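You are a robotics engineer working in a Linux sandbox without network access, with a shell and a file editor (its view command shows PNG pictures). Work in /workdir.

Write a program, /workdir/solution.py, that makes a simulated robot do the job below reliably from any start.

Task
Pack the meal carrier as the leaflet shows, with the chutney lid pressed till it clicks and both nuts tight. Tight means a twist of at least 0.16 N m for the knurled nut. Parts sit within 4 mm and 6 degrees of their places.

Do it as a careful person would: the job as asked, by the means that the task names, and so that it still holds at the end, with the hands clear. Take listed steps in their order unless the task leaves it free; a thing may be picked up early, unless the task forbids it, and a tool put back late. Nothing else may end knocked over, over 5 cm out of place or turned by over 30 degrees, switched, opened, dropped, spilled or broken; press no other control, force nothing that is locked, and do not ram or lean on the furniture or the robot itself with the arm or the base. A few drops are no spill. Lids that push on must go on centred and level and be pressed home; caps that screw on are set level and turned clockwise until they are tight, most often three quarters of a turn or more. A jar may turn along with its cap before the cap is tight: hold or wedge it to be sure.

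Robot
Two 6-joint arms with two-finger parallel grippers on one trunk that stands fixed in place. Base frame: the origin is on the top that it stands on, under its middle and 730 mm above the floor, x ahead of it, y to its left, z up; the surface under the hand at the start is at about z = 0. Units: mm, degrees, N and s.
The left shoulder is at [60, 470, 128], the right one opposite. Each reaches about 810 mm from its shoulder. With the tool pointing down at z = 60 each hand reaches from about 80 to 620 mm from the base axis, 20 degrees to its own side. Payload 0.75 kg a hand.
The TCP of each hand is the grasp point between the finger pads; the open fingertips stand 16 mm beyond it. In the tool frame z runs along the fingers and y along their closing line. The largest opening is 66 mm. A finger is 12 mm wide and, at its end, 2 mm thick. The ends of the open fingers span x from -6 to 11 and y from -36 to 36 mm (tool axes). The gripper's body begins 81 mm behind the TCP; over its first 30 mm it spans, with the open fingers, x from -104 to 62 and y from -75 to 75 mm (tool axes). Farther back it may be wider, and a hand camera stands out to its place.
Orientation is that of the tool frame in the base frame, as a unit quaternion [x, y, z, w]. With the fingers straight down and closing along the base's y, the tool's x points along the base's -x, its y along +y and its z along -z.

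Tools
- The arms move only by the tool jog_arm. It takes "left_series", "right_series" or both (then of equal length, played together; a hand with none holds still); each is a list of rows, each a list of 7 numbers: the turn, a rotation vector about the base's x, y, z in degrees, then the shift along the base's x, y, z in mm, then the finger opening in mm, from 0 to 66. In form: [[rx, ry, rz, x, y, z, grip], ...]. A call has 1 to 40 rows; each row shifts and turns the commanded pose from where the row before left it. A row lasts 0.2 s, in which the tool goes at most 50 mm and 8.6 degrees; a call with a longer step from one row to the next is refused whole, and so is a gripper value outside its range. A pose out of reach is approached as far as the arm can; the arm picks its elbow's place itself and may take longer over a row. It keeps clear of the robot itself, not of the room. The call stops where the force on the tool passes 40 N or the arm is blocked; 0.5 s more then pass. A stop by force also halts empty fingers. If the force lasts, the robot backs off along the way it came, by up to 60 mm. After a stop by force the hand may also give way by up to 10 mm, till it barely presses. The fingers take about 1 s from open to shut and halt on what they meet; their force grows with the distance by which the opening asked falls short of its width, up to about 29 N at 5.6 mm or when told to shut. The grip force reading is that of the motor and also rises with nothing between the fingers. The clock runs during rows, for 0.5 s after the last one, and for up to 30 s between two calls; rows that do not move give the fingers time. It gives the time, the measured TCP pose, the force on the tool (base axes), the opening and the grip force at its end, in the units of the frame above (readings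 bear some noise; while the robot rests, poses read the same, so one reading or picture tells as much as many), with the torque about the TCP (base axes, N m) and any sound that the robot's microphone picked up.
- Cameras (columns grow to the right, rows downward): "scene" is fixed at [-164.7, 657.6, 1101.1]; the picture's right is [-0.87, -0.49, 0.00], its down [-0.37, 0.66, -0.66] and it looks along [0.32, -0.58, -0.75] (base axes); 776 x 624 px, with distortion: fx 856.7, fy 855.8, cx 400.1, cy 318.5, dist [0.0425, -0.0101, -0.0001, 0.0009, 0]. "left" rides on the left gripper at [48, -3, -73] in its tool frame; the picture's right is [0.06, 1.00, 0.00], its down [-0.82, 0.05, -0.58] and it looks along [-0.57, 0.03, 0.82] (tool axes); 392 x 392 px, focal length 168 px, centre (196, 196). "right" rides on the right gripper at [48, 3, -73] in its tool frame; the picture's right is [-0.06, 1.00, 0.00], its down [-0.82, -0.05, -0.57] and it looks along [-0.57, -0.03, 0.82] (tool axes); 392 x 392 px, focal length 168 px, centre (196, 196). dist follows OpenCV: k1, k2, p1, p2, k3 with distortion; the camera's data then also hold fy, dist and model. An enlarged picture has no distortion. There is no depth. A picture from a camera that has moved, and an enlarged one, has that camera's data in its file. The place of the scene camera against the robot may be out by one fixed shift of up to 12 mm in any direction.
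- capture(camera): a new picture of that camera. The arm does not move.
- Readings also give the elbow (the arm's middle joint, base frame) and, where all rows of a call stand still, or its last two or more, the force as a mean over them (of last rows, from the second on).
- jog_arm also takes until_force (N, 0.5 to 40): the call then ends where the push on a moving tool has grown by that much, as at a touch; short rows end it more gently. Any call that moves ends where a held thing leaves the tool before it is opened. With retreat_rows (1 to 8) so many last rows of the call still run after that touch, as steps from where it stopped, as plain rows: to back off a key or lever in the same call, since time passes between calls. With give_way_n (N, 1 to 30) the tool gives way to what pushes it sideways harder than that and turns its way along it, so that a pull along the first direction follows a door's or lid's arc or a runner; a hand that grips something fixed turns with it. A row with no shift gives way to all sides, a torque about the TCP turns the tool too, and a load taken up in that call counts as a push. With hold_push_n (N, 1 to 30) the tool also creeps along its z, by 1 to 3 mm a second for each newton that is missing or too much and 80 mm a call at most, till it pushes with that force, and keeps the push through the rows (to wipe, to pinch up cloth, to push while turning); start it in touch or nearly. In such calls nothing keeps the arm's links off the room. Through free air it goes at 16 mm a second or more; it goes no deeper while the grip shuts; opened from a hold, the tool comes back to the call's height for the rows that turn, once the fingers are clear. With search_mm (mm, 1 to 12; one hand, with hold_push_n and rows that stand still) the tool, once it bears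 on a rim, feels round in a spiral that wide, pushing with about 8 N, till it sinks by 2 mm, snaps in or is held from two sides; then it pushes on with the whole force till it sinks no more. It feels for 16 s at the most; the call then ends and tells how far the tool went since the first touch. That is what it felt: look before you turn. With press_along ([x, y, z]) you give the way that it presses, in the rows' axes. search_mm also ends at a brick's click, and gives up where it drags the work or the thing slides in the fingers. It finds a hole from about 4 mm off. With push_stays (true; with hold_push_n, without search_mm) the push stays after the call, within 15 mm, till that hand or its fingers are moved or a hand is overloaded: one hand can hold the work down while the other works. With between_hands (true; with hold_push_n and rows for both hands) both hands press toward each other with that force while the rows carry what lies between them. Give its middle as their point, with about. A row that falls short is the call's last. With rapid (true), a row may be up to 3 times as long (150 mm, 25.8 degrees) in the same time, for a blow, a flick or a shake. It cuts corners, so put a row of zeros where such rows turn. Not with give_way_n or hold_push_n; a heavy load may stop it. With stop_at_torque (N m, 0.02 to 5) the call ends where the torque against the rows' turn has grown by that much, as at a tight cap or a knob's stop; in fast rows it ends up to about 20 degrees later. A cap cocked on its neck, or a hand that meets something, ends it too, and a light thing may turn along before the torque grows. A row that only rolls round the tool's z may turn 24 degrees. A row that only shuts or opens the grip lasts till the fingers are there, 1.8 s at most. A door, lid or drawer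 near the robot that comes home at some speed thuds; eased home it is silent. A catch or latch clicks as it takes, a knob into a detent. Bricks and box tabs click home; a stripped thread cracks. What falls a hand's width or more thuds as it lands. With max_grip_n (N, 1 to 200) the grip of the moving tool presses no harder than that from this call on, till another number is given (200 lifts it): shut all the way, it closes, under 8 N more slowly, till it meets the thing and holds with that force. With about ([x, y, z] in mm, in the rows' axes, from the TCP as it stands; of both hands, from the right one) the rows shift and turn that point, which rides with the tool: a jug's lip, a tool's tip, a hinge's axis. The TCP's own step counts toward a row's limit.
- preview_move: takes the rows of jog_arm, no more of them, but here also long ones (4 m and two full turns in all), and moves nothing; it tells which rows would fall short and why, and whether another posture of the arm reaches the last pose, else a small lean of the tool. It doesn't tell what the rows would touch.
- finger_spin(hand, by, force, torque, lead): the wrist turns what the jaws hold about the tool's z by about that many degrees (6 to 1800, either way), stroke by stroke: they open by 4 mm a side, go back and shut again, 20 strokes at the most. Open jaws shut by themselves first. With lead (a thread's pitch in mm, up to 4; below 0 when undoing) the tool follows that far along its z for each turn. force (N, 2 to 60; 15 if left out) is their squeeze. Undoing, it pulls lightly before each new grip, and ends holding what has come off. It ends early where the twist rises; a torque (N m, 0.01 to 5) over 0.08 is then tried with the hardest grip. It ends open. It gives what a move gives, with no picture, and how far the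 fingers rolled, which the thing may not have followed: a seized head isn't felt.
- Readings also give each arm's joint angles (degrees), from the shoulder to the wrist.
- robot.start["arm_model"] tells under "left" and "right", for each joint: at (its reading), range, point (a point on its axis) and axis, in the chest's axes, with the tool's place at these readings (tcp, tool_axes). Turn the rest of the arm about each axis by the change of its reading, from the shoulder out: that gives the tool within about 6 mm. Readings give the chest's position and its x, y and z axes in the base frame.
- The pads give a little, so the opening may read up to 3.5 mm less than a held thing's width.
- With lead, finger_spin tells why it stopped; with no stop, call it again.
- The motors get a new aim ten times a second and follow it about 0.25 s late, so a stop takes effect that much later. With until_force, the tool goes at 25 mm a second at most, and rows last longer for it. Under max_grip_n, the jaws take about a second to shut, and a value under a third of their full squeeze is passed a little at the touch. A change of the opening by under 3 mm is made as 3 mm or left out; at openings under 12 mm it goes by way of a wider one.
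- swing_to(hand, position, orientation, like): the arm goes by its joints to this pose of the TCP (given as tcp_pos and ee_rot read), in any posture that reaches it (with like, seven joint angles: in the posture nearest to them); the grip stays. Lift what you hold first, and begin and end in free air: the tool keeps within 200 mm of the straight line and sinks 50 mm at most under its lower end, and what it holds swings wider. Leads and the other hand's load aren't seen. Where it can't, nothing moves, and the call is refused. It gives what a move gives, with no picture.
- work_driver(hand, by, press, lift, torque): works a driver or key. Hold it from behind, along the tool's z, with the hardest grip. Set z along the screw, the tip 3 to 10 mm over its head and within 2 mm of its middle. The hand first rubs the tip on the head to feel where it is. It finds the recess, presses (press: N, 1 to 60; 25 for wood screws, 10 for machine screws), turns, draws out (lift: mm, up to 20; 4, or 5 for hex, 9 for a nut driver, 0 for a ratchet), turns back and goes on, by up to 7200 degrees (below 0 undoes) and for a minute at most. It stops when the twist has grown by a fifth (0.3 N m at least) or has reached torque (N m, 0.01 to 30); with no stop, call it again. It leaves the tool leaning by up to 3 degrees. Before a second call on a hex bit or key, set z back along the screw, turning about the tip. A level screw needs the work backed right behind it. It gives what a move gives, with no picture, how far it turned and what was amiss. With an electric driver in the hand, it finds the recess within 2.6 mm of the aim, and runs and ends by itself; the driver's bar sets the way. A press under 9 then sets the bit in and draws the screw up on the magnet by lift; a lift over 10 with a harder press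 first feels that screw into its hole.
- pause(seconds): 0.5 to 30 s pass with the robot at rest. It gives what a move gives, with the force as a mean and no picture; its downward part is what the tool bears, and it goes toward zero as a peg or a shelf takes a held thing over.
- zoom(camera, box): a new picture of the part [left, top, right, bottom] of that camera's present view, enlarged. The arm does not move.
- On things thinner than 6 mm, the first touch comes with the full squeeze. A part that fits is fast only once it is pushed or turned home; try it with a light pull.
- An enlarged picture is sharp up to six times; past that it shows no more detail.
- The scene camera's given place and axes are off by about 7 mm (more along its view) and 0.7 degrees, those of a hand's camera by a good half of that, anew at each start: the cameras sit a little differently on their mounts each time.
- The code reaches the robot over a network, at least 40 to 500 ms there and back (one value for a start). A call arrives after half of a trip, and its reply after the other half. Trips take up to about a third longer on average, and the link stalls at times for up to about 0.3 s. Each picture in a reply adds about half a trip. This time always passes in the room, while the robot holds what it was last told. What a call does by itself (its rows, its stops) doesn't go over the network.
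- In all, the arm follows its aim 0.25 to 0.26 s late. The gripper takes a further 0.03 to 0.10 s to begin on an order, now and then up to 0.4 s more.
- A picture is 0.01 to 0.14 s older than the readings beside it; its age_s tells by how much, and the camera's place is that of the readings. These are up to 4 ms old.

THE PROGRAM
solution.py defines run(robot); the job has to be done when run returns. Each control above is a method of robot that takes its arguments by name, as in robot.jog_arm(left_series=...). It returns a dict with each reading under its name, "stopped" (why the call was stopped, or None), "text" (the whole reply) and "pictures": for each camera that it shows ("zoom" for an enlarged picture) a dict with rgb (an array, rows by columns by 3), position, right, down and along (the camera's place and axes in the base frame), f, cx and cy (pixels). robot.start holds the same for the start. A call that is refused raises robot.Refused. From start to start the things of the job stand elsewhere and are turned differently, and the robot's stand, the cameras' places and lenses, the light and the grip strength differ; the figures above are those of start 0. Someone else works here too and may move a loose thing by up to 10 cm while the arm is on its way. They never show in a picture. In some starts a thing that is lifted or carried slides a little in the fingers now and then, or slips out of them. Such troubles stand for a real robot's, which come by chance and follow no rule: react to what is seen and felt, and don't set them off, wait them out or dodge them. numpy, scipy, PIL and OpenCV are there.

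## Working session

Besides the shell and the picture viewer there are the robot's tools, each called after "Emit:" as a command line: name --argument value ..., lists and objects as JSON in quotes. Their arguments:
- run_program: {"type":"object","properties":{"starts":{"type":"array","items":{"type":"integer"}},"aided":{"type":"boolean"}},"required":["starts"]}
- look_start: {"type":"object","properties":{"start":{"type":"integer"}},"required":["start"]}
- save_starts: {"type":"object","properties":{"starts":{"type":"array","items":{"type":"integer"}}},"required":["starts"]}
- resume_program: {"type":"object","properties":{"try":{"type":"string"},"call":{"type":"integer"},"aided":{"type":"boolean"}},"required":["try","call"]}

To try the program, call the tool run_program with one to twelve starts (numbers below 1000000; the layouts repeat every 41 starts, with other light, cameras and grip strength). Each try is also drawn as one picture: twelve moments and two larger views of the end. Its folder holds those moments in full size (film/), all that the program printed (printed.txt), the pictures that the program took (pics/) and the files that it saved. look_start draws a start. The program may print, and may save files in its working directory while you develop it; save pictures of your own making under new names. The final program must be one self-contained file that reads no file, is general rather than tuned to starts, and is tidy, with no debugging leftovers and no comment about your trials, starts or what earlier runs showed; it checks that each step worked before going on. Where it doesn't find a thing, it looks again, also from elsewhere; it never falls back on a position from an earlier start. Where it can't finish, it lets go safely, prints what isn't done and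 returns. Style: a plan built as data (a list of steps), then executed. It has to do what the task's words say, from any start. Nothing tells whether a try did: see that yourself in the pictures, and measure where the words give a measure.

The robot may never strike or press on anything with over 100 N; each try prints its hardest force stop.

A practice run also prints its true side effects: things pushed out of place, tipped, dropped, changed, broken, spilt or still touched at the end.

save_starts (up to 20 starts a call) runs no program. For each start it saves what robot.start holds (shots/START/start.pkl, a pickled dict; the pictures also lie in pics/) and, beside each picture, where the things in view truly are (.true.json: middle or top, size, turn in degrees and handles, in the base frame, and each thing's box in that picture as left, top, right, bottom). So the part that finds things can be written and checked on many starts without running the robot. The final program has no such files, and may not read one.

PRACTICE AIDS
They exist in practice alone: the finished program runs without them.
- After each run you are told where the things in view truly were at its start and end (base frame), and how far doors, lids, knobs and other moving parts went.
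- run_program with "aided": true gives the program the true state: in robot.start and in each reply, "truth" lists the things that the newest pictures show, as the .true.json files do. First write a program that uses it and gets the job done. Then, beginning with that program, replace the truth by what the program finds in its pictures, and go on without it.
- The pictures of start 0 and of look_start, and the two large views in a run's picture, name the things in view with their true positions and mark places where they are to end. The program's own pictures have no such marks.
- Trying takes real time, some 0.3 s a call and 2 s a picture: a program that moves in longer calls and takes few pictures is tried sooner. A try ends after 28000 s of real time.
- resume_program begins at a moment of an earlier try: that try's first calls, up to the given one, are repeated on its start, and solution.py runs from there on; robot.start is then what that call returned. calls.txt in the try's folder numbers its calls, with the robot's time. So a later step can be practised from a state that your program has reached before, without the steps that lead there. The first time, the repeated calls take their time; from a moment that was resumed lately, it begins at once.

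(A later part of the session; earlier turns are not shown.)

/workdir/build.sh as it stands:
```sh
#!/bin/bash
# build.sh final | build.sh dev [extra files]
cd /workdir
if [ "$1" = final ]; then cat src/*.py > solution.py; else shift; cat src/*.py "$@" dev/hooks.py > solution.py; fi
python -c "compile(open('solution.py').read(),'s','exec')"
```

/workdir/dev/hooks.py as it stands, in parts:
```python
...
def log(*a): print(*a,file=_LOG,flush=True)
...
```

```bash
cd /workdir && ./build.sh dev && df -h /workdir | tail -1 && free -m && ls runs | tail -12 && cat dev/hooks.py | head -80
```

```text
/dev/vda        252G  8.9G   73G  11% /
               total        used        free      shared  buff/cache   available
Mem:            3984         347        3566          13         325        3636
Swap:              0           0           0
025_start49
025_start50
026_start41
026_start46
026_start51
026_start52
026_start53
026_start54
026_start55
026_start56
026_start57
026_start58

# ======== development hooks (not part of the final program)
import pickle, time, traceback, base64
import ctypes,resource
cv2.setNumThreads(1);_T0=time.time()
    for _n in ('scipy_openblas_set_num_threads','scipy_openblas_set_num_threads64_'):
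        try: getattr(ctypes.CDLL(_l),_n)(1)
        except Exception: pass
np.set_printoptions(precision=1,suppress=True,linewidth=220)
_LOG=open('log.txt','w');_REC=[];_SPY=[None]
KIND={'meal carrier frame':'frame','rice meal tin':'rice tin','lentil meal tin':'lentil tin','date meal tin':'date tin','meal carrier lid':'carrier lid','carrying handle':'handle','chutney pot':'chutney pot','chutney lid':'chutney lid','knurled nut':'nut','carrier spoon':'spoon'}
def log(*a): print(*a,file=_LOG,flush=True)
def d6(d): return 'rot %s mm %s'%(np.degrees(d[:3]).round(1),d[3:].round(1))
def p6(T): return '%s tilt %s yaw %.1f'%(T[:3,3].round(1),np.degrees(T[:2,2]).round(1),yaw_of(T))
class Spy:
    def __init__(s,r,n=0): s._r=r;s.start=r.start;s.Refused=r.Refused;s.n=n;s.pics=0;s.truth=r.start.get('truth')
    def __getattr__(s,name):
        f=getattr(s._r,name)
        def call(**k):
            try: r=f(**k)
            except s.Refused as e: log(' REFUSED',name,e);raise
            s.n+=1
            if r.get('truth') is not None and r.get('pictures'): s.truth=r['truth']
            extra=[l for l in r['text'].split('\n') if l and not l.startswith(('left_','right_','chest','clock','left joints allow','right joints allow'))]
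            if name in('zoom','capture'):
                s.pics+=1;log(' #%d %s'%(s.n,name),*k.values(),[l for l in extra if 'heard' in l] or '')
            else:
                h='left' if 'left_series' in k or k.get('hand')=='left' else 'right'
                o={a:b for a,b in k.items() if 'series' not in a}
                if h+'_tcp_pos' in r: log(' #%d t=%.0f %s %s'%(s.n,r['clock'],name[:3],h[0]),len(k.get(h+'_series',[])),o or '',r[h+'_tcp_pos'],'F',r[h+'_force'],'w',r[h+'_gripper_width'],r[h+'_grasp_force'],'STOP '+r['stopped'] if r['stopped'] else '',extra or '',r[h+'_ft_torque'] if o else '')
            return r
        return call
def _wrap(cls,name):
    def deco(fn):
        old=getattr(cls,name);setattr(cls,name,lambda self,*a,**k: fn(old,self,*a,**k))
    return deco
@_wrap(Arm,'picture')
def _(old,self,*a,**k):
    p=dict(old(self,*a,**k));p['n']=self.robot.n;p['truth']=self.robot.truth;return p
_find_mount=find_mount
def find_mount(*a):
    m=_find_mount(*a);log('mount',m[:3,3]);return m
@_wrap(Arm,'view')
def _(old,self,p,angles):
    v=old(self,p,angles);v.n=p['n'];v.side=self.side;v.truth=p['truth'];v.tool=v.pose@inv(self.mount);v.width=self.width;v.first=v.pose
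    v.rec=dict(n=v.n,side=v.side,png=cv2.imencode('.png',v.rgb)[1],f=v.focal,cx=v.centre[0],cy=v.centre[1],pose=v.pose,first=v.pose,angles=v.angles,truth=v.truth,tool=v.tool,width=v.width,clear=np.packbits(v.clear),fit=[])
    _REC.append(v.rec)
    if len(_REC)>5: pickle.dump(_REC.pop(0),_VF);_VF.flush()
    return v
_VF=open('views.pkl','wb')
_FITS=[]
@_wrap(Fit,'refine')
def _(old,self,*a,**k):
    old(self,*a,**k);return self
@_wrap(Fit,'place')
def _(old,self,*a,**k):
    old(self,*a,**k)
    for v in self.views:
        if hasattr(v,'rec'): v.rec.update(fit=[(p.name,p.kind,p.pose,0,0) for p in self.screens if isinstance(p,Part)],pose=v.pose)
_fitted=fitted
def fitted(*a,**k):
    f=_fitted(*a,**k);_FITS[:]=[_q(f)];return f
def _q(f): return ' '.join('%s:%s=%.2f/%d'%(k[0].side[0],k[1].name.replace(' ','')[:9],q,f.count[k]) for k,q in f.support.items())
@_wrap(Packer,'locate')
def _(old,self,arm,part,*a):
    b=part.pose;r=old(self,arm,part,*a);log('locate',part.name if part.kind not in FALLS else part.kind,r,_FITS[-1],d6(difference(part.pose,b)),'at',p6(part.pose));return r
_measure=measure
def measure(a,b,stack,part,*r):
    f=_measure(a,b,stack,part,*r);log('watch',part.name,p6(part.pose),'|',_q(f))
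    T={t.kind:t for t in true_parts(b.truth)}
    if 'frame' in T:
        for t in true_parts(b.truth):
            if t.kind==part.kind and norm((inv(T['frame'].pose)@t.pose)[:2,3]-part.pose[:2,3])<60: log('      truth',(inv(T['frame'].pose)@t.pose)[:3,3].round(1),'tilt',t.tilt,'yaw',wrap(yaw_of(t.pose)-yaw_of(T['frame'].pose)))
    return f
@_wrap(Packer,'watch')
def _(old,self,arm,part,*a,**k):
    c={s:x.carrier for s,x in self.arms.items()};h=arm.hold;f=old(self,arm,part,*a,**k)
    log('     ',*['%s %s'%(s[0],d6(difference(x.carrier@shift(z=100),c[s]@shift(z=100)))) for s,x in self.arms.items()],'slip '+d6(difference(arm.pose@arm.hold,arm.pose@h)) if arm.held else '')
    return f
```

Emit:
run_program --starts '[59,60,82,83,84,85,86,87,88,89]' --aided true

```text
start 59: the program ran to its end; ended at 1155 s after 625 calls; force stops 0; side effects: none; picture: runs/027_start59/film.png
truly, at the start (base frame, mm): meal carrier frame middle [376.0, -69.0, 84.0], turned -70.0 degrees; rice meal tin middle [232.0, 242.0, 25.0], turned -81.0 degrees; lentil meal tin middle [248.0, -374.0, 25.0], turned -88.0 degrees; date meal tin middle [381.0, 265.0, 25.0], turned -81.0 degrees; chutney pot middle [323.0, 119.0, 17.0], turned -81.0 degrees; meal carrier lid middle [382.0, -369.0, 12.0], turned -88.0 degrees; carrying handle middle [475.0, -349.0, 28.0], turned -88.0 degrees; carrier spoon middle [427.0, 130.0, 67.0], turned -81.0 degrees; chutney lid middle [224.0, 104.0, 12.0], turned -81.0 degrees; knurled nut middle [246.0, -239.0, 12.0], turned -88.0 degrees; knurled nut middle [346.0, -235.0, 12.0], turned -88.0 degrees; carrier parts tray middle [340.0, -335.0, 6.0], turned -88.0 degrees; meal tin tray middle [312.0, 219.0, 17.0],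 turned -81.0 degrees; meal carrier leaflet middle [617.0, -70.0, 133.0], turned -90.0 degrees
truly, at the end (base frame, mm): meal carrier frame middle [223.0, -26.0, 84.0], turned -180.0 degrees; rice meal tin middle [223.0, -39.0, 26.0], turned 0.0 degrees; lentil meal tin middle [222.0, -41.0, 68.0], turned -180.0 degrees; date meal tin middle [222.0, -39.0, 110.0], turned 0.0 degrees; meal carrier lid middle [224.0, -41.0, 139.0], turned 0.0 degrees; carrying handle middle [223.0, -41.0, 171.0], turned -179.0 degrees; carrier spoon middle [223.0, 33.0, 68.0], turned -180.0 degrees; knurled nut middle [295.0, -40.0, 160.0], turned 165.0 degrees; knurled nut middle [151.0, -40.0, 160.0], turned -107.0 degrees; meal tin tray middle [312.0, 219.0, 17.0], turned -81.0 degrees; carrier parts tray middle [340.0, -335.0, 6.0], turned -88.0 degrees; meal carrier leaflet middle [617.0, -70.0, 133.0], turned -90.0 degrees
The meal carrier is packed.
calls 625 pics 209 cpu 148

start 60: the program ran to its end; ended at 1074 s after 613 calls; force stops 0; side effects: none; picture: runs/027_start60/film.png
truly, at the start (base frame, mm): meal carrier frame middle [357.0, -75.0, 84.0], turned -87.0 degrees; rice meal tin middle [253.0, 233.0, 25.0], turned -86.0 degrees; lentil meal tin middle [244.0, -374.0, 25.0], turned -87.0 degrees; date meal tin middle [402.0, 244.0, 25.0], turned -86.0 degrees; chutney pot middle [332.0, 103.0, 17.0], turned -86.0 degrees; meal carrier lid middle [378.0, -366.0, 12.0], turned -87.0 degrees; carrying handle middle [471.0, -346.0, 28.0], turned -87.0 degrees; carrier spoon middle [437.0, 106.0, 67.0], turned -86.0 degrees; chutney lid middle [232.0, 96.0, 12.0], turned -86.0 degrees; knurled nut middle [241.0, -239.0, 12.0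], turned -87.0 degrees; knurled nut middle [341.0, -233.0, 12.0], turned -87.0 degrees; meal tin tray middle [330.0, 203.0, 17.0], turned -86.0 degrees; meal carrier leaflet middle [620.0, -35.0, 133.0], turned -91.0 degrees; carrier parts tray middle [336.0, -333.0, 6.0], turned -87.0 degrees
truly, at the end (base frame, mm): meal carrier frame middle [227.0, -33.0, 84.0], turned 178.0 degrees; rice meal tin middle [226.0, -45.0, 26.0], turned -2.0 degrees; lentil meal tin middle [227.0, -47.0, 68.0], turned 178.0 degrees; date meal tin middle [227.0, -47.0, 110.0], turned -2.0 degrees; meal carrier lid middle [227.0, -45.0, 139.0], turned -2.0 degrees; carrying handle middle [227.0, -47.0, 171.0], turned 177.0 degrees; carrier spoon middle [229.0, 26.0, 68.0], turned 177.0 degrees; knurled nut middle [299.0, -49.0, 160.0], turned 164.0 degrees; knurled nut middle [155.0, -44.0, 160.0], turned -108.0 degrees; meal tin tray middle [330.0, 203.0, 17.0], turned -86.0 degrees; carrier parts tray middle [336.0, -333.0, 6.0], turned -87.0 degrees
put on carrier lid: the right arm was stopped (stopped in row 7 (right hand): the held thing left the tool; the commanded pose is now the measured one)
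The meal carrier is packed.
calls 613 pics 214 cpu 129

start 82: the program ran to its end; ended at 1119 s after 599 calls; force stops 0; side effects: none; picture: runs/027_start82/film.png
truly, at the start (base frame, mm): meal carrier frame middle [342.0, -67.0, 84.0], turned -83.0 degrees; rice meal tin middle [240.0, 235.0, 25.0], turned -90.0 degrees; lentil meal tin middle [238.0, -357.0, 25.0], turned -90.0 degrees; date meal tin middle [390.0, 236.0, 25.0], turned -90.0 degrees; chutney pot middle [311.0, 100.0, 17.0], turned -90.0 degrees; meal carrier lid middle [372.0, -356.0, 12.0], turned -90.0 degrees; carrying handle middle [466.0, -341.0, 28.0], turned -90.0 degrees; carrier spoon middle [416.0, 96.0, 67.0], turned -90.0 degrees; chutney lid middle [211.0, 100.0, 12.0], turned -90.0 degrees; knurled nut middle [241.0, -222.0, 12.0], turned -90.0 degrees; knurled nut middle [341.0, -222.0, 12.0], turned -90.0 degrees; meal tin tray middle [315.0, 200.0, 17.0], turned -90.0 degrees; carrier parts tray middle [332.0, -322.0, 6.0], turned -90.0 degrees; meal carrier leaflet middle [632.0, -39.0, 133.0], turned -90.0 degrees
truly, at the end (base frame, mm): meal carrier frame middle [225.0, -26.0, 84.0], turned 180.0 degrees; rice meal tin middle [225.0, -39.0, 26.0], turned 0.0 degrees; lentil meal tin middle [226.0, -40.0, 68.0], turned 179.0 degrees; date meal tin middle [224.0, -39.0, 110.0], turned -1.0 degrees; meal carrier lid middle [226.0, -40.0, 139.0], turned 0.0 degrees; carrying handle middle [225.0, -40.0, 171.0], turned -180.0 degrees; carrier spoon middle [225.0, 32.0, 68.0], turned 178.0 degrees; knurled nut middle [297.0, -40.0, 160.0], turned -158.0 degrees; knurled nut middle [153.0, -40.0, 160.0], turned -111.0 degrees; meal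 tin tray middle [315.0, 200.0, 17.0], turned -90.0 degrees; carrier parts tray middle [332.0, -322.0, 6.0], turned -90.0 degrees
The meal carrier is packed.
calls 599 pics 203 cpu 132

start 83: the program ran to its end; ended at 1064 s after 591 calls; force stops 0; side effects: none; picture: runs/027_start83/film.png
truly, at the start (base frame, mm): meal carrier frame middle [352.0, -36.0, 84.0], turned -86.0 degrees; rice meal tin middle [235.0, 251.0, 25.0], turned -90.0 degrees; lentil meal tin middle [237.0, -367.0, 25.0], turned -95.0 degrees; date meal tin middle [385.0, 250.0, 25.0], turned -90.0 degrees; chutney pot middle [304.0, 115.0, 17.0], turned -90.0 degrees; meal carrier lid middle [370.0, -380.0, 12.0], turned -95.0 degrees; carrying handle middle [465.0, -373.0, 28.0], turned -95.0 degrees; carrier spoon middle [409.0, 110.0, 67.0], turned -90.0 degrees; chutney lid middle [204.0, 116.0, 12.0], turned -90.0 degrees; knurled nut middle [253.0, -233.0, 12.0], turned -95.0 degrees; knurled nut middle [353.0, -242.0, 12.0], turned -95.0 degrees; meal tin tray middle [310.0, 215.0, 17.0], turned -90.0 degrees; carrier parts tray middle [334.0, -341.0, 6.0], turned -95.0 degrees; meal carrier leaflet middle [626.0, -80.0, 133.0], turned -89.0 degrees
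truly, at the end (base frame, mm): meal carrier frame middle [219.0, -29.0, 84.0], turned 178.0 degrees; rice meal tin middle [219.0, -41.0, 26.0], turned -2.0 degrees; lentil meal tin middle [219.0, -42.0, 68.0], turned 178.0 degrees; date meal tin middle [218.0, -43.0, 110.0], turned -2.0 degrees; meal carrier lid middle [219.0, -43.0, 139.0], turned -2.0 degrees; carrying handle middle [220.0, -42.0, 171.0], turned 178.0 degrees; carrier spoon middle [220.0, 30.0, 68.0], turned 177.0 degrees; knurled nut middle [291.0, -44.0, 160.0], turned -149.0 degrees; knurled nut middle [147.0, -40.0, 160.0], turned -117.0 degrees; meal tin tray middle [310.0, 215.0, 17.0], turned -90.0 degrees; carrier parts tray middle [334.0, -341.0, 6.0], turned -95.0 degrees
The meal carrier is packed.
calls 591 pics 207 cpu 144

start 84: the program ran to its end; ended at 1162 s after 616 calls; force stops 0; side effects: none; picture: runs/027_start84/film.png
truly, at the start (base frame, mm): meal carrier frame middle [339.0, -50.0, 84.0], turned -98.0 degrees; rice meal tin middle [248.0, 254.0, 25.0], turned -91.0 degrees; lentil meal tin middle [246.0, -359.0, 25.0], turned -92.0 degrees; date meal tin middle [398.0, 253.0, 25.0], turned -91.0 degrees; chutney pot middle [317.0, 118.0, 17.0], turned -91.0 degrees; meal carrier lid middle [380.0, -365.0, 12.0], turned -92.0 degrees; carrying handle middle [475.0, -353.0, 28.0], turned -92.0 degrees; carrier spoon middle [422.0, 112.0, 67.0], turned -91.0 degrees; chutney lid middle [217.0, 119.0, 12.0], turned -91.0 degrees; knurled nut middle [255.0, -225.0, 12.0], turned -92.0 degrees; knurled nut middle [355.0, -228.0, 12.0], turned -92.0 degrees; meal tin tray middle [323.0, 218.0, 17.0], turned -91.0 degrees; carrier parts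 tray middle [342.0, -328.0, 6.0], turned -92.0 degrees; meal carrier leaflet middle [623.0, -23.0, 133.0], turned -89.0 degrees
truly, at the end (base frame, mm): meal carrier frame middle [227.0, -32.0, 84.0], turned -179.0 degrees; rice meal tin middle [227.0, -45.0, 26.0], turned 1.0 degrees; lentil meal tin middle [227.0, -46.0, 68.0], turned -179.0 degrees; date meal tin middle [227.0, -45.0, 110.0], turned 1.0 degrees; meal carrier lid middle [227.0, -45.0, 139.0], turned 1.0 degrees; carrying handle middle [227.0, -44.0, 171.0], turned -179.0 degrees; carrier spoon middle [225.0, 27.0, 68.0], turned 179.0 degrees; knurled nut middle [299.0, -44.0, 160.0], turned -141.0 degrees; knurled nut middle [155.0, -47.0, 160.0], turned -111.0 degrees; meal tin tray middle [323.0, 218.0, 17.0], turned -91.0 degrees; carrier parts tray middle [342.0, -328.0, 6.0], turned -92.0 degrees
The meal carrier is packed.
calls 616 pics 210 cpu 144

start 85: the program ran to its end; ended at 1078 s after 623 calls; force stops 0; side effects: none; picture: runs/027_start85/film.png
truly, at the start (base frame, mm): meal carrier frame middle [353.0, -90.0, 84.0], turned -86.0 degrees; rice meal tin middle [265.0, 255.0, 25.0], turned -90.0 degrees; lentil meal tin middle [240.0, -371.0, 25.0], turned -92.0 degrees; date meal tin middle [415.0, 255.0, 25.0], turned -90.0 degrees; chutney pot middle [335.0, 120.0, 17.0], turned -90.0 degrees; meal carrier lid middle [374.0, -375.0, 12.0], turned -92.0 degrees; carrying handle middle [469.0, -364.0, 28.0], turned -92.0 degrees; carrier spoon middle [440.0, 115.0, 67.0], turned -90.0 degrees; chutney lid middle [235.0, 120.0, 12.0], turned -90.0 degrees; knurled nut middle [249.0, -236.0, 12.0], turned -92.0 degrees; knurled nut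 middle [349.0, -239.0, 12.0], turned -92.0 degrees; carrier parts tray middle [335.0, -339.0, 6.0], turned -92.0 degrees; meal tin tray middle [340.0, 220.0, 17.0], turned -90.0 degrees; meal carrier leaflet middle [611.0, -88.0, 133.0], turned -90.0 degrees
truly, at the end (base frame, mm): meal carrier frame middle [238.0, -38.0, 84.0], turned 178.0 degrees; rice meal tin middle [237.0, -50.0, 26.0], turned -2.0 degrees; lentil meal tin middle [237.0, -51.0, 68.0], turned 178.0 degrees; date meal tin middle [237.0, -52.0, 110.0], turned 178.0 degrees; meal carrier lid middle [237.0, -52.0, 139.0], turned -2.0 degrees; carrying handle middle [236.0, -52.0, 171.0], turned 178.0 degrees; carrier spoon middle [239.0, 21.0, 68.0], turned 179.0 degrees; knurled nut middle [309.0, -54.0, 160.0], turned -159.0 degrees; knurled nut middle [165.0, -49.0, 160.0], turned -127.0 degrees; meal tin tray middle [340.0, 220.0, 17.0], turned -90.0 degrees; carrier parts tray middle [335.0, -339.0, 6.0], turned -92.0 degrees; meal carrier leaflet middle [611.0, -88.0, 133.0], turned -90.0 degrees
put on date tin: the left arm was stopped (stopped in row 8 (left hand): the held thing left the tool; the commanded pose is now the measured one)
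The meal carrier is packed.
calls 623 pics 207 cpu 141

start 86: the program ran to its end; ended at 1022 s after 609 calls; force stops 0; side effects: none; picture: runs/027_start86/film.png
truly, at the start (base frame, mm): meal carrier frame middle [363.0, -64.0, 84.0], turned -66.0 degrees; rice meal tin middle [257.0, 250.0, 25.0], turned -95.0 degrees; lentil meal tin middle [229.0, -375.0, 25.0], turned -92.0 degrees; date meal tin middle [406.0, 238.0, 25.0], turned -95.0 degrees; chutney pot middle [315.0, 110.0, 17.0], turned -95.0 degrees; meal carrier lid middle [363.0, -378.0, 12.0], turned -92.0 degrees; carrying handle middle [458.0, -366.0, 28.0], turned -92.0 degrees; carrier spoon middle [419.0, 96.0, 67.0], turned -95.0 degrees; chutney lid middle [215.0, 118.0, 12.0], turned -95.0 degrees; knurled nut middle [237.0, -240.0, 12.0], turned -92.0 degrees; knurled nut middle [337.0, -243.0, 12.0], turned -92.0 degrees; carrier parts tray middle [324.0, -342.0, 6.0], turned -92.0 degrees; meal tin tray middle [328.0, 209.0, 17.0], turned -95.0 degrees; meal carrier leaflet middle [625.0, -22.0, 133.0], turned -87.0 degrees
truly, at the end (base frame, mm): meal carrier frame middle [227.0, -38.0, 84.0], turned -179.0 degrees; rice meal tin middle [227.0, -51.0, 26.0], turned 1.0 degrees; lentil meal tin middle [227.0, -52.0, 68.0], turned -180.0 degrees; date meal tin middle [227.0, -52.0, 110.0], turned 1.0 degrees; meal carrier lid middle [228.0, -52.0, 139.0], turned 1.0 degrees; carrying handle middle [227.0, -52.0, 171.0], turned -180.0 degrees; carrier spoon middle [224.0, 21.0, 68.0], turned -179.0 degrees; knurled nut middle [299.0, -51.0, 160.0], turned -142.0 degrees; knurled nut middle [155.0, -53.0, 160.0], turned -114.0 degrees; meal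 tin tray middle [328.0, 209.0, 17.0], turned -95.0 degrees; carrier parts tray middle [324.0, -342.0, 6.0], turned -92.0 degrees
put on spoon: the spoon does not sit in its place
The meal carrier is packed.
calls 609 pics 215 cpu 137

start 87: the program ran to its end; ended at 1212 s after 586 calls; force stops 0; side effects: none; picture: runs/027_start87/film.png
truly, at the start (base frame, mm): meal carrier frame middle [344.0, -87.0, 84.0], turned -90.0 degrees; rice meal tin middle [246.0, 243.0, 25.0], turned -90.0 degrees; lentil meal tin middle [236.0, -365.0, 25.0], turned -91.0 degrees; date meal tin middle [396.0, 242.0, 25.0], turned -90.0 degrees; chutney pot middle [316.0, 107.0, 17.0], turned -90.0 degrees; meal carrier lid middle [370.0, -367.0, 12.0], turned -91.0 degrees; carrying handle middle [464.0, -354.0, 28.0], turned -91.0 degrees; carrier spoon middle [421.0, 102.0, 67.0], turned -90.0 degrees; chutney lid middle [216.0, 108.0, 12.0], turned -90.0 degrees; knurled nut middle [242.0, -231.0, 12.0], turned -91.0 degrees; knurled nut middle [342.0, -232.0, 12.0], turned -91.0 degrees; meal tin tray middle [321.0, 207.0, 17.0], turned -90.0 degrees; carrier parts tray middle [331.0, -332.0, 6.0], turned -91.0 degrees; meal carrier leaflet middle [608.0, -67.0, 133.0], turned -91.0 degrees
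truly, at the end (base frame, mm): meal carrier frame middle [228.0, -40.0, 84.0], turned 178.0 degrees; rice meal tin middle [228.0, -54.0, 26.0], turned -2.0 degrees; lentil meal tin middle [228.0, -52.0, 68.0], turned 178.0 degrees; date meal tin middle [228.0, -53.0, 110.0], turned -2.0 degrees; meal carrier lid middle [229.0, -54.0, 139.0], turned -2.0 degrees; carrying handle middle [228.0, -54.0, 171.0], turned 178.0 degrees; carrier spoon middle [230.0, 19.0, 68.0], turned 178.0 degrees; knurled nut middle [156.0, -51.0, 160.0], turned -144.0 degrees; knurled nut middle [300.0, -55.0, 160.0], turned -114.0 degrees; meal tin tray middle [321.0, 207.0, 17.0], turned -90.0 degrees; carrier parts tray middle [331.0, -332.0, 6.0], turned -91.0 degrees; meal carrier leaflet middle [608.0, -67.0, 133.0], turned -91.0 degrees
The meal carrier is packed.
calls 586 pics 207 cpu 142

start 88: the program ran to its end; ended at 1070 s after 611 calls; force stops 0; side effects: none; picture: runs/027_start88/film.png
truly, at the start (base frame, mm): meal carrier frame middle [360.0, -66.0, 84.0], turned -91.0 degrees; rice meal tin middle [243.0, 245.0, 25.0], turned -84.0 degrees; lentil meal tin middle [244.0, -370.0, 25.0], turned -88.0 degrees; date meal tin middle [392.0, 261.0, 25.0], turned -84.0 degrees; chutney pot middle [327.0, 118.0, 17.0], turned -84.0 degrees; meal carrier lid middle [378.0, -366.0, 12.0], turned -88.0 degrees; carrying handle middle [471.0, -349.0, 28.0], turned -88.0 degrees; carrier spoon middle [432.0, 124.0, 67.0], turned -84.0 degrees; chutney lid middle [227.0, 107.0, 12.0], turned -84.0 degrees; knurled nut middle [244.0, -235.0, 12.0], turned -88.0 degrees; knurled nut middle [344.0, -232.0, 12.0], turned -88.0 degrees; carrier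 parts tray middle [337.0, -332.0, 6.0], turned -88.0 degrees; meal tin tray middle [321.0, 218.0, 17.0], turned -84.0 degrees; meal carrier leaflet middle [631.0, -45.0, 133.0], turned -89.0 degrees
truly, at the end (base frame, mm): meal carrier frame middle [212.0, -22.0, 84.0], turned 179.0 degrees; rice meal tin middle [211.0, -34.0, 26.0], turned -1.0 degrees; lentil meal tin middle [212.0, -36.0, 68.0], turned 179.0 degrees; date meal tin middle [212.0, -36.0, 110.0], turned -1.0 degrees; meal carrier lid middle [212.0, -37.0, 139.0], turned -1.0 degrees; carrying handle middle [212.0, -35.0, 171.0], turned 179.0 degrees; carrier spoon middle [213.0, 36.0, 68.0], turned 180.0 degrees; knurled nut middle [140.0, -35.0, 160.0], turned -138.0 degrees; knurled nut middle [284.0, -36.0, 160.0], turned -126.0 degrees; meal tin tray middle [321.0, 218.0, 17.0], turned -84.0 degrees; carrier parts tray middle [337.0, -332.0, 6.0], turned -88.0 degrees
The meal carrier is packed.
calls 611 pics 205 cpu 144

start 89: the program ran to its end; ended at 1068 s after 584 calls; force stops 0; side effects: none; picture: runs/027_start89/film.png
truly, at the start (base frame, mm): meal carrier frame middle [356.0, -71.0, 84.0], turned -99.0 degrees; rice meal tin middle [229.0, 242.0, 25.0], turned -81.0 degrees; lentil meal tin middle [240.0, -373.0, 25.0], turned -90.0 degrees; date meal tin middle [378.0, 266.0, 25.0], turned -81.0 degrees; chutney pot middle [319.0, 120.0, 17.0], turned -81.0 degrees; meal carrier lid middle [374.0, -374.0, 12.0], turned -90.0 degrees; carrying handle middle [468.0, -359.0, 28.0], turned -90.0 degrees; carrier spoon middle [424.0, 131.0, 67.0], turned -81.0 degrees; chutney lid middle [221.0, 104.0, 12.0], turned -81.0 degrees; knurled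 nut middle [245.0, -238.0, 12.0], turned -90.0 degrees; knurled nut middle [345.0, -238.0, 12.0], turned -90.0 degrees; carrier parts tray middle [334.0, -338.0, 6.0], turned -90.0 degrees; meal tin tray middle [309.0, 219.0, 17.0], turned -81.0 degrees; meal carrier leaflet middle [618.0, -81.0, 133.0], turned -88.0 degrees
truly, at the end (base frame, mm): meal carrier frame middle [235.0, -34.0, 84.0], turned 179.0 degrees; rice meal tin middle [235.0, -48.0, 26.0], turned -1.0 degrees; lentil meal tin middle [234.0, -48.0, 68.0], turned 179.0 degrees; date meal tin middle [234.0, -48.0, 110.0], turned -1.0 degrees; meal carrier lid middle [236.0, -49.0, 139.0], turned -1.0 degrees; carrying handle middle [235.0, -47.0, 171.0], turned 179.0 degrees; carrier spoon middle [236.0, 25.0, 68.0], turned 178.0 degrees; knurled nut middle [307.0, -49.0, 160.0], turned -143.0 degrees; knurled nut middle [163.0, -47.0, 160.0], turned -112.0 degrees; meal tin tray middle [309.0, 219.0, 17.0], turned -81.0 degrees; carrier parts tray middle [334.0, -338.0, 6.0], turned -90.0 degrees; meal carrier leaflet middle [618.0, -81.0, 133.0], turned -88.0 degrees
The meal carrier is packed.
calls 584 pics 201 cpu 132
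```

```bash
cd /workdir; grep -n "watch spoon" -A2 runs/027_start86/log.txt | cut -c1-220 | tail -40; for d in runs/027_start*; do echo $d $(grep -c snap $d/log.txt) $(grep -i "tighten" $d/log.txt | tr '\n' ' ' | cut -c1-200); done
```

```text
988:watch spoon [  2.6 -72.3 120.3] tilt [-0.5  0.9] yaw -1.3 | r:frame=0.79/289 r:ricetin=0.82/194 r:lentiltin=0.88/209 r:datetin=0.68/203 r:carrierli=0.83/263 r:handle=0.90/282 r:firstnut=0.67/67 r:secondnut=0.81/66 r:
989-      truth [  2.  -70.6 120. ] tilt 1 yaw -1.0
990-      l rot [-0.3  0.4  0.5] mm [ 1.1 -0.1 -1. ] r rot [ 0.1 -0.  -0.1] mm [-0.1 -0.2 -0.4] slip rot [ 0.7 -0.6 -0.5] mm [-0.1  1.8  0.3]
--
1000:watch spoon [ -0.2 -71.7  49.9] tilt [-0.8  0.3] yaw -0.1 | r:frame=0.81/359 r:ricetin=0.80/228 r:lentiltin=0.86/250 r:datetin=0.77/260 r:carrierli=0.84/316 r:handle=0.92/343 r:firstnut=0.78/81 r:secondnut=0.83/80 r
1001-      truth [ -1.  -70.6  49. ] tilt 1 yaw 0.0
1002-      l rot [0. 0. 0.] mm [-0.6 -0.9  0.5] r rot [ 0.1 -0.   0. ] mm [ 0.1 -0.2  0.4] slip rot [-0.   0.2 -0.2] mm [-0.3 -0.1 -0.1]
--
1006:watch spoon [  0.7 -73.1  31.3] tilt [-0.9  0.3] yaw 0.1 | r:frame=0.82/373 r:ricetin=0.76/236 r:lentiltin=0.83/272 r:datetin=0.78/260 r:carrierli=0.84/336 r:handle=0.91/342 r:firstnut=0.78/82 r:secondnut=0.82/86 r:
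1007-      truth [ -1.  -71.6  31. ] tilt 1 yaw 0.0
1008-      l rot [ 0.1  0.  -0.1] mm [ 0.1 -0.2  0. ] r rot [ 0. -0.  0.] mm [0.1 0.1 0.1] slip rot [-0.2  0.1  0.1] mm [-0.2 -0.3 -0.3]
--
1014:watch spoon [  1.  -72.6  10.5] tilt [-1.1  0. ] yaw 0.2 | r:frame=0.84/370 r:ricetin=0.76/237 r:lentiltin=0.85/273 r:datetin=0.76/256 r:carrierli=0.83/325 r:handle=0.92/322 r:firstnut=0.77/82 r:secondnut=0.82/85 r:
1015-      truth [ -1.  -71.6  11. ] tilt 1 yaw 0.0
1016-      l rot [ 0.1 -0.1  0.2] mm [ 0.1 -0.1 -0.2] r rot [ 0. -0. -0.] mm [0.  0.1 0. ] slip rot [-0.5  0.1  0.2] mm [-0.4 -0.8 -0.3]
--
1022:watch spoon [ -0.3 -70.6  10.4] tilt [-0.9 -0.7] yaw 0.2 | r:frame=0.82/369 r:ricetin=0.78/237 r:lentiltin=0.83/274 r:datetin=0.76/252 r:carrierli=0.83/324 r:handle=0.92/320 r:firstnut=0.79/82 r:secondnut=0.83/85 r:
1023-      truth [ -2.  -71.6  11. ] tilt 1 yaw 0.0
1024-      l rot [0.  0.1 0. ] mm [-0.2 -0.1 -0. ] r rot [ 0. -0.  0.] mm [0.  0.  0.1] slip rot [-0.5 -0.   0.1] mm [ 0.  -0.9 -0.2]
--
1030:watch spoon [ -0.3 -68.    4.7] tilt [ 2.1 -3.3] yaw 0.8 | r:frame=0.82/368 r:ricetin=0.75/237 r:lentiltin=0.86/274 r:datetin=0.77/254 r:carrierli=0.85/336 r:handle=0.93/365 r:firstnut=0.77/82 r:secondnut=0.87/85 r:
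1031-      truth [  2.  -72.6   4. ] tilt 3 yaw 0.0
1032-      l rot [ 0.1 -0.4 -0.5] mm [ 0.5  0.6 -0.5] r rot [ 0. -0. -0.] mm [-0.1  0.   0.3] 
--
1038:watch spoon [ -0.3 -70.8   4.9] tilt [ 2.  -1.6] yaw 0.5 | r:frame=0.82/370 r:ricetin=0.76/240 r:lentiltin=0.87/272 r:datetin=0.74/260 r:carrierli=0.86/336 r:handle=0.93/365 r:firstnut=0.80/82 r:secondnut=0.85/85 r:
1039-      truth [  2.  -72.6   4. ] tilt 3 yaw 0.0
1040-      l rot [ 0.  0. -0.] mm [-0.1  0.1 -0.2] r rot [-0. -0.  0.] mm [0. 0. 0.] 
runs/027_start59 1
runs/027_start60 1
runs/027_start82 1
runs/027_start83 1
runs/027_start84 1
runs/027_start85 1
runs/027_start86 1
runs/027_start87 1
runs/027_start88 1
runs/027_start89 1
```

View /workdir/runs/027_start86/film.png

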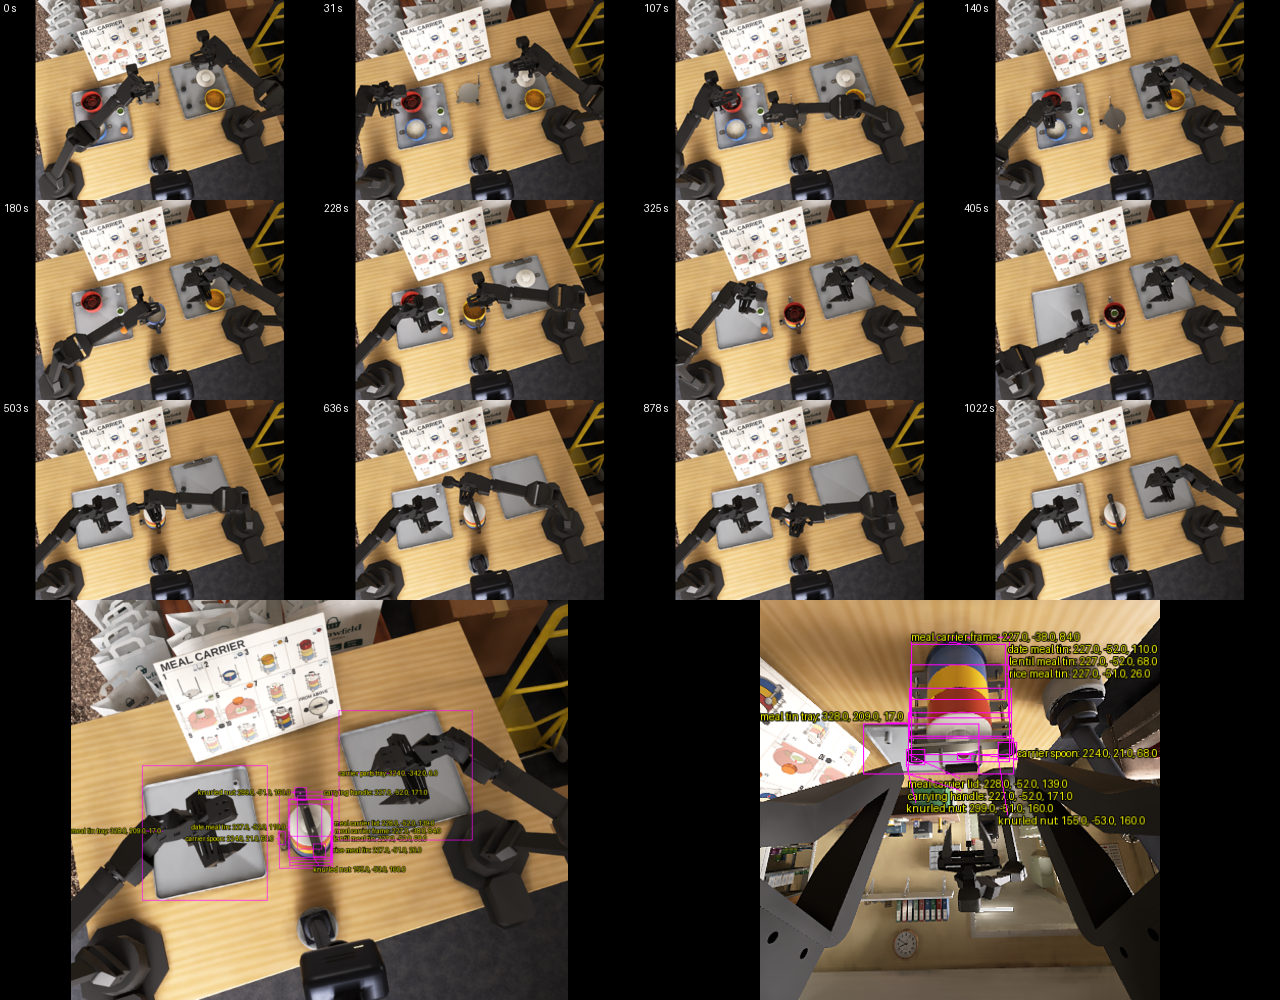

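```bash
cd /workdir && sed -n 80,140p dev/hooks.py | cut -c1-220; grep -n "tight" runs/027_start59/log.txt | head; python - <<'E'
import re,glob
for d in sorted(glob.glob('runs/027_start*')):
    t=open(d+'/log.txt').read()
    F=[sum(float(x)**2 for x in m)**.5 for m in re.findall(r' F \[(-?[\d.]+), (-?[\d.]+), (-?[\d.]+)\]',t)]
    print(d,round(max(F),1),re.findall(r'torque.*',t)[-1:][0][:80] if 'torque' in t else '')
E
```

```text
    return f
@_wrap(Packer,'recover')
def _(old,self,*a,**k):
    log('RECOVER')
    try: return old(self,*a,**k)
    except Exception as e: log('TROUBLE in recover',repr(e));raise
_detect=detect
def detect(views,part,others,sign,*a):
    t=time.process_time();r=_detect(views,part,others,sign,*a)
    c=[x for v in views for x in true_parts(v.truth) if x.kind==part.kind]
    b=min(c,key=lambda x:norm(x.pose[:3,3]-part.pose[:3,3])) if r and c else None
    log('detect',part.kind,len(views),r,'%.1fs'%(time.process_time()-t),p6(part.pose) if r else '','err %s %.0f'%((part.pose-b.pose)[:2,3].round(),wrap(yaw_of(part.pose)-yaw_of(b.pose),180)) if b else '');return r
_evidence=evidence
def evidence(views,guess,place,others):
    q=_evidence(views,guess,place,others);log('evidence',guess.kind,'%.0f'%q,p6(guess.pose) if q else '',[(t['centre'],t['tilt'],t['yaw']) for t in views[0].truth or [] if KIND.get(t['name'])==guess.upright_kind]);return
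@_wrap(Packer,'choose_grip')
def _(old,self,arm,part,seats,grips):
    try: g=old(self,arm,part,seats,grips)
    except Cramped: log('CRAMPED',part.kind);raise
    log('grip',part.kind,p6(part.pose@g),'crowding %.2f effort %.2f'%(crowding(part.pose@g,HANDLING[part.kind].gap,self.obstacles(arm,part)),arm.effort(part.pose@g)));return g
@_wrap(Arm,'torque')
def _(old,self):
    t=old(self);log('torque %.3f'%t,'yaw %.1f'%yaw_of(self.pose),'w',self.width);return t
@_wrap(Arm,'reach')
def _(old,self,goal,pace,within,spot=(0,0,0)):
    n=self.robot.n;old(self,goal,pace,within,spot);log('reach',self.robot.n-n,'calls within',round(within,2),'miss',self.miss(goal,spot).round(1),'lean %.1f'%np.degrees(norm(difference(goal,self.pose)[:2])))
def dump():
    for e in _REC: pickle.dump(e,_VF)
    _VF.close()
def true_parts(truth):
    out=[]
    for t in truth or []:
        if t['name'] not in KIND: continue
        T=upright([*t['centre'][:2],t['foot_top_z'][0]],t['yaw'])
        if 'frame' in t['name']: T=T@shift(y=13.6)
        out.append(Part(KIND[t['name']],T));out[-1].tilt=t.get('tilt')
    return out
_STATES={}
def _save(pk,i):
    P=lambda d:{n:dict(p.__dict__,shapes=None) for n,p in d.items()}
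    st=dict(i=i,n=pk.robot.n,arms={s:{k:v for k,v in a.__dict__.items() if k not in('robot','reply','held')} for s,a in pk.arms.items()},loose={s:P(d) for s,d in pk.loose.items()},packed=P(pk.packed),held={s:a.held and a
        rest={k:v for k,v in pk.__dict__.items() if k not in('robot','arms','loose','packed','held','stand')},stand=pk.stand and pk.stand.pose)
    _STATES[i]=st;pickle.dump(_STATES,open('states.pkl','wb'))
def _restore(st,robot):
    def P(d):
        out={}
        for n,e in d.items(): out[n]=Part(n);out[n].__dict__.update({k:v for k,v in e.items() if k!='shapes'});out[n].become(out[n].kind)
        return out
    pk=Packer.__new__(Packer);pk.robot=robot;pk.arms={};pk.__dict__.update(st['rest']);pk.stand=None if st.get('stand') is None else Part('spoon stand',st['stand'])
    for s,d in st['arms'].items(): a=pk.arms[s]=Arm.__new__(Arm);a.command=Rotation.from_matrix(DOWN[:3,:3]);a.__dict__.update(d);a.robot=robot
    pk.loose={s:P(d) for s,d in st['loose'].items()};pk.packed=P(st['packed'])
    for s,a in pk.arms.items(): a.held=pk.loose[s].get(st['held'][s]);a.reply=robot.start
    return pk
_PLAN=list(PLAN)
for _name in {s.action.replace(' ','_') for s in PLAN}:
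    @_wrap(Packer,_name)
    def _(old,self,arm,step,*a,**k):
        i=_PLAN.index(step)
        if i not in _STATES: _save(self,i)
        log('=== STEP',i,step.action,step.part,'from call',self.robot.n,'cpu %.0f wall %.0f rss %d'%(time.process_time(),time.time()-_T0,resource.getrusage(0).ru_maxrss/1024))
        try: return old(self,arm,step,*a,**k)
runs/027_start59 17.3 torque 0.257 yaw -122.1 w 26.3
runs/027_start60 16.2 torque 0.253 yaw -140.8 w 26.8
runs/027_start82 16.9 torque 0.257 yaw -130.6 w 26.2
runs/027_start83 17.0 torque 0.287 yaw -131.3 w 26.2
runs/027_start84 16.2 torque 0.270 yaw -129.6 w 26.6
runs/027_start85 18.0 torque 0.270 yaw -140.5 w 26.4
runs/027_start86 15.0 torque 0.277 yaw -132.7 w 26.5
runs/027_start87 17.4 torque 0.273 yaw -130.9 w 26.3
runs/027_start88 14.9 torque 0.253 yaw -132.5 w 26.6
runs/027_start89 17.7 torque 0.253 yaw -134.9 w 26.7
```

```bash
cd /workdir && for d in runs/027_start*; do echo $d; awk '/=== STEP/{printf "\n  %s %s %s %s:", $3,$4,$6,$7} /^torque/{printf " %s",$2}' $d/log.txt | grep screw; done; grep -n "stop_at_torque" runs/027_start59/log.txt | cut -c1-260 | sed -n 1,30p
```

```text
runs/027_start59
  12 screw first nut: 0.160 0.170 0.190 0.210 0.267
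  14 screw second nut: 0.100 0.133 0.137 0.157 0.210 0.223 0.200 0.133 0.257
runs/027_start60
  12 screw first nut: 0.173 0.233 0.263
  14 screw second nut: 0.090 0.123 0.163 0.187 0.177 0.233 0.253
runs/027_start82
  12 screw first nut: 0.170 0.207 0.193 0.157 0.107 0.223 0.247 0.277
  14 screw second nut: 0.177 0.207 0.243 0.257
runs/027_start83
  12 screw first nut: 0.153 0.180 0.203 0.247 0.273
  14 screw second nut: 0.160 0.160 0.233 0.287
runs/027_start84
  12 screw first nut: 0.167 0.200 0.243 0.253
  14 screw second nut: 0.147 0.203 0.217 0.270
runs/027_start85
  12 screw first nut: 0.157 0.163 0.210 0.197 0.260
  14 screw second nut: 0.150 0.187 0.197 0.143 0.227 0.247 0.270
runs/027_start86
  12 screw first nut: 0.130 0.193 0.203 0.250 0.293
  14 screw second nut: 0.173 0.197 0.237 0.247 0.277
runs/027_start87
  12 screw first nut: 0.140 0.183 0.193 0.220 0.260
  14 screw second nut: 0.193 0.217 0.247 0.273
runs/027_start88
  12 screw first nut: 0.170 0.147 0.193 0.143 0.167 0.233 0.247 0.270
  14 screw second nut: 0.180 0.193 0.233 0.253
runs/027_start89
  12 screw first nut: 0.140 0.197 0.217 0.247 0.270
  14 screw second nut: 0.133 0.190 0.250 0.247 0.253
672: #372 t=694 jog r 7 {'max_grip_n': 12, 'stop_at_torque': 0.15} [296.1, -41.2, 174.5] F [2.6, 4.3, -0.6] w 27.4 9.7   [-0.08, 0.02, 0.08]
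674: #374 t=701 jog r 7 {'max_grip_n': 12, 'stop_at_torque': 0.15} [295.2, -40.6, 174.5] F [1.9, 3.9, 0.0] w 26.6 9.7   [-0.12, 0.07, 0.05]
676: #376 t=706 jog r 7 {'max_grip_n': 12, 'stop_at_torque': 0.15} [296.4, -42.6, 174.6] F [-1.5, -2.1, 0.5] w 26.6 10.1   [0.03, -0.03, 0.04]
678: #378 t=711 jog r 7 {'max_grip_n': 12, 'stop_at_torque': 0.15} [296.2, -42.7, 175.6] F [0.8, 1.5, -0.5] w 26.6 10.1   [-0.03, -0.02, 0.07]
680: #380 t=716 jog r 7 {'max_grip_n': 12, 'stop_at_torque': 0.15} [297.0, -43.3, 175.3] F [1.6, 1.9, 1.1] w 26.6 9.5   [0.07, -0.14, 0.04]
682: #382 t=722 jog r 7 {'max_grip_n': 12, 'stop_at_torque': 0.15} [297.1, -42.9, 175.1] F [-0.7, -2.4, 0.4] w 26.6 10.2   [0.11, -0.09, -0.02]
693: #389 t=732 jog r 7 {'max_grip_n': 12, 'stop_at_torque': 0.15} [296.5, -42.9, 174.9] F [-0.5, -1.9, 0.5] w 26.6 9.9   [0.0, -0.04, 0.07]
695: #391 t=737 jog r 7 {'max_grip_n': 12, 'stop_at_torque': 0.15} [296.5, -43.3, 174.0] F [1.4, 0.9, 0.4] w 26.6 9.4   [-0.11, 0.11, 0.02]
697: #393 t=742 jog r 7 {'max_grip_n': 12, 'stop_at_torque': 0.15} [297.5, -44.4, 173.7] F [0.1, -0.1, 2.8] w 27.0 10.1   [-0.02, -0.05, 0.04]
699: #395 t=747 jog r 7 {'max_grip_n': 12, 'stop_at_torque': 0.15} [297.4, -44.5, 173.4] F [0.7, -1.1, -0.3] w 27.4 9.9   [0.08, -0.08, 0.02]
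701: #397 t=753 jog r 7 {'max_grip_n': 12, 'stop_at_torque': 0.15} [297.1, -44.1, 173.5] F [-0.9, -2.2, 0.1] w 27.4 9.8   [-0.04, -0.02, 0.06]
703: #399 t=758 jog r 7 {'max_grip_n': 12, 'stop_at_torque': 0.15} [297.6, -44.3, 173.2] F [-1.5, -1.0, 0.2] w 27.4 10.3   [0.16, -0.12, 0.02]
714: #406 t=769 jog r 7 {'max_grip_n': 12, 'stop_at_torque': 0.15} [297.9, -44.5, 173.8] F [-0.7, -2.7, 0.3] w 27.4 9.9   [0.04, 0.02, 0.0]
716: #408 t=775 jog r 7 {'max_grip_n': 12, 'stop_at_torque': 0.15} [297.4, -44.2, 173.6] F [-0.4, -1.5, -0.1] w 27.4 10.0   [-0.08, 0.09, 0.05]
718: #410 t=780 jog r 7 {'max_grip_n': 12, 'stop_at_torque': 0.15} [298.4, -44.4, 173.5] F [-2.5, -5.0, -0.5] w 27.4 10.1   [0.12, -0.09, 0.04]
720: #412 t=786 jog r 7 {'max_grip_n': 12, 'stop_at_torque': 0.15} [297.9, -44.0, 173.2] F [2.0, 1.2, -0.6] w 27.4 9.5   [-0.06, 0.11, 0.04]
722: #414 t=791 jog r 7 {'max_grip_n': 12, 'stop_at_torque': 0.15} [297.9, -43.8, 173.5] F [1.1, 1.6, 1.0] w 27.4 9.9   [-0.18, 0.15, -0.01]
733: #421 t=805 jog r 22 {'max_grip_n': 12, 'stop_at_torque': 0.08} [297.5, -43.6, 172.0] F [1.0, 3.0, 0.9] w 27.4 9.4   [-0.14, 0.09, 0.02]
735: #423 t=812 jog r 21 {'max_grip_n': 12, 'stop_at_torque': 0.08} [299.1, -44.6, 172.2] F [0.3, 2.4, 3.0] w 26.6 9.6 STOP stopped in row 15 (right hand): the torque grew by the amount asked; the commanded pose is now the measured one ['stopped in row 15 (rig
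853: #495 t=928 jog r 7 {'max_grip_n': 12, 'stop_at_torque': 0.15} [154.5, -44.6, 176.4] F [0.5, 2.8, -0.8] w 27.4 10.0   [-0.1, -0.07, 0.05]
855: #497 t=934 jog r 7 {'max_grip_n': 12, 'stop_at_torque': 0.15} [154.8, -45.0, 176.4] F [-0.7, 0.0, -1.1] w 27.4 9.9   [0.17, -0.08, 0.04]
857: #499 t=939 jog r 7 {'max_grip_n': 12, 'stop_at_torque': 0.15} [154.9, -44.9, 176.3] F [-0.1, -1.6, -0.5] w 27.0 10.0   [0.07, -0.1, 0.02]
859: #501 t=944 jog r 7 {'max_grip_n': 12, 'stop_at_torque': 0.15} [154.3, -44.6, 176.6] F [0.9, 1.6, 0.5] w 26.6 10.1   [-0.01, -0.1, 0.05]
861: #503 t=949 jog r 7 {'max_grip_n': 12, 'stop_at_torque': 0.15} [155.2, -45.5, 176.0] F [0.3, 0.2, 2.8] w 26.6 9.5   [-0.03, -0.03, 0.03]
863: #505 t=954 jog r 7 {'max_grip_n': 12, 'stop_at_torque': 0.15} [154.5, -44.7, 176.0] F [0.4, 2.1, -0.6] w 26.6 9.7   [-0.09, 0.02, 0.01]
873: #511 t=963 jog r 7 {'max_grip_n': 12, 'stop_at_torque': 0.15} [154.3, -45.0, 175.7] F [0.5, 3.5, 5.1] w 26.6 9.4   [-0.21, 0.02, 0.05]
875: #513 t=969 jog r 7 {'max_grip_n': 12, 'stop_at_torque': 0.15} [154.8, -45.5, 175.5] F [0.5, 2.2, 1.7] w 26.6 10.0   [-0.13, -0.08, 0.05]
877: #515 t=974 jog r 7 {'max_grip_n': 12, 'stop_at_torque': 0.15} [154.3, -44.9, 175.7] F [-0.4, -2.0, -0.3] w 26.6 10.5   [0.02, -0.13, 0.03]
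879: #517 t=979 jog r 7 {'max_grip_n': 12, 'stop_at_torque': 0.15} [154.5, -45.4, 175.5] F [0.0, 0.3, -0.6] w 27.0 9.5   [-0.13, -0.04, 0.02]
881: #519 t=984 jog r 7 {'max_grip_n': 12, 'stop_at_torque': 0.15} [154.5, -45.4, 175.3] F [0.5, 2.6, 3.6] w 27.0 10.1   [-0.15, -0.05, 0.03]
```

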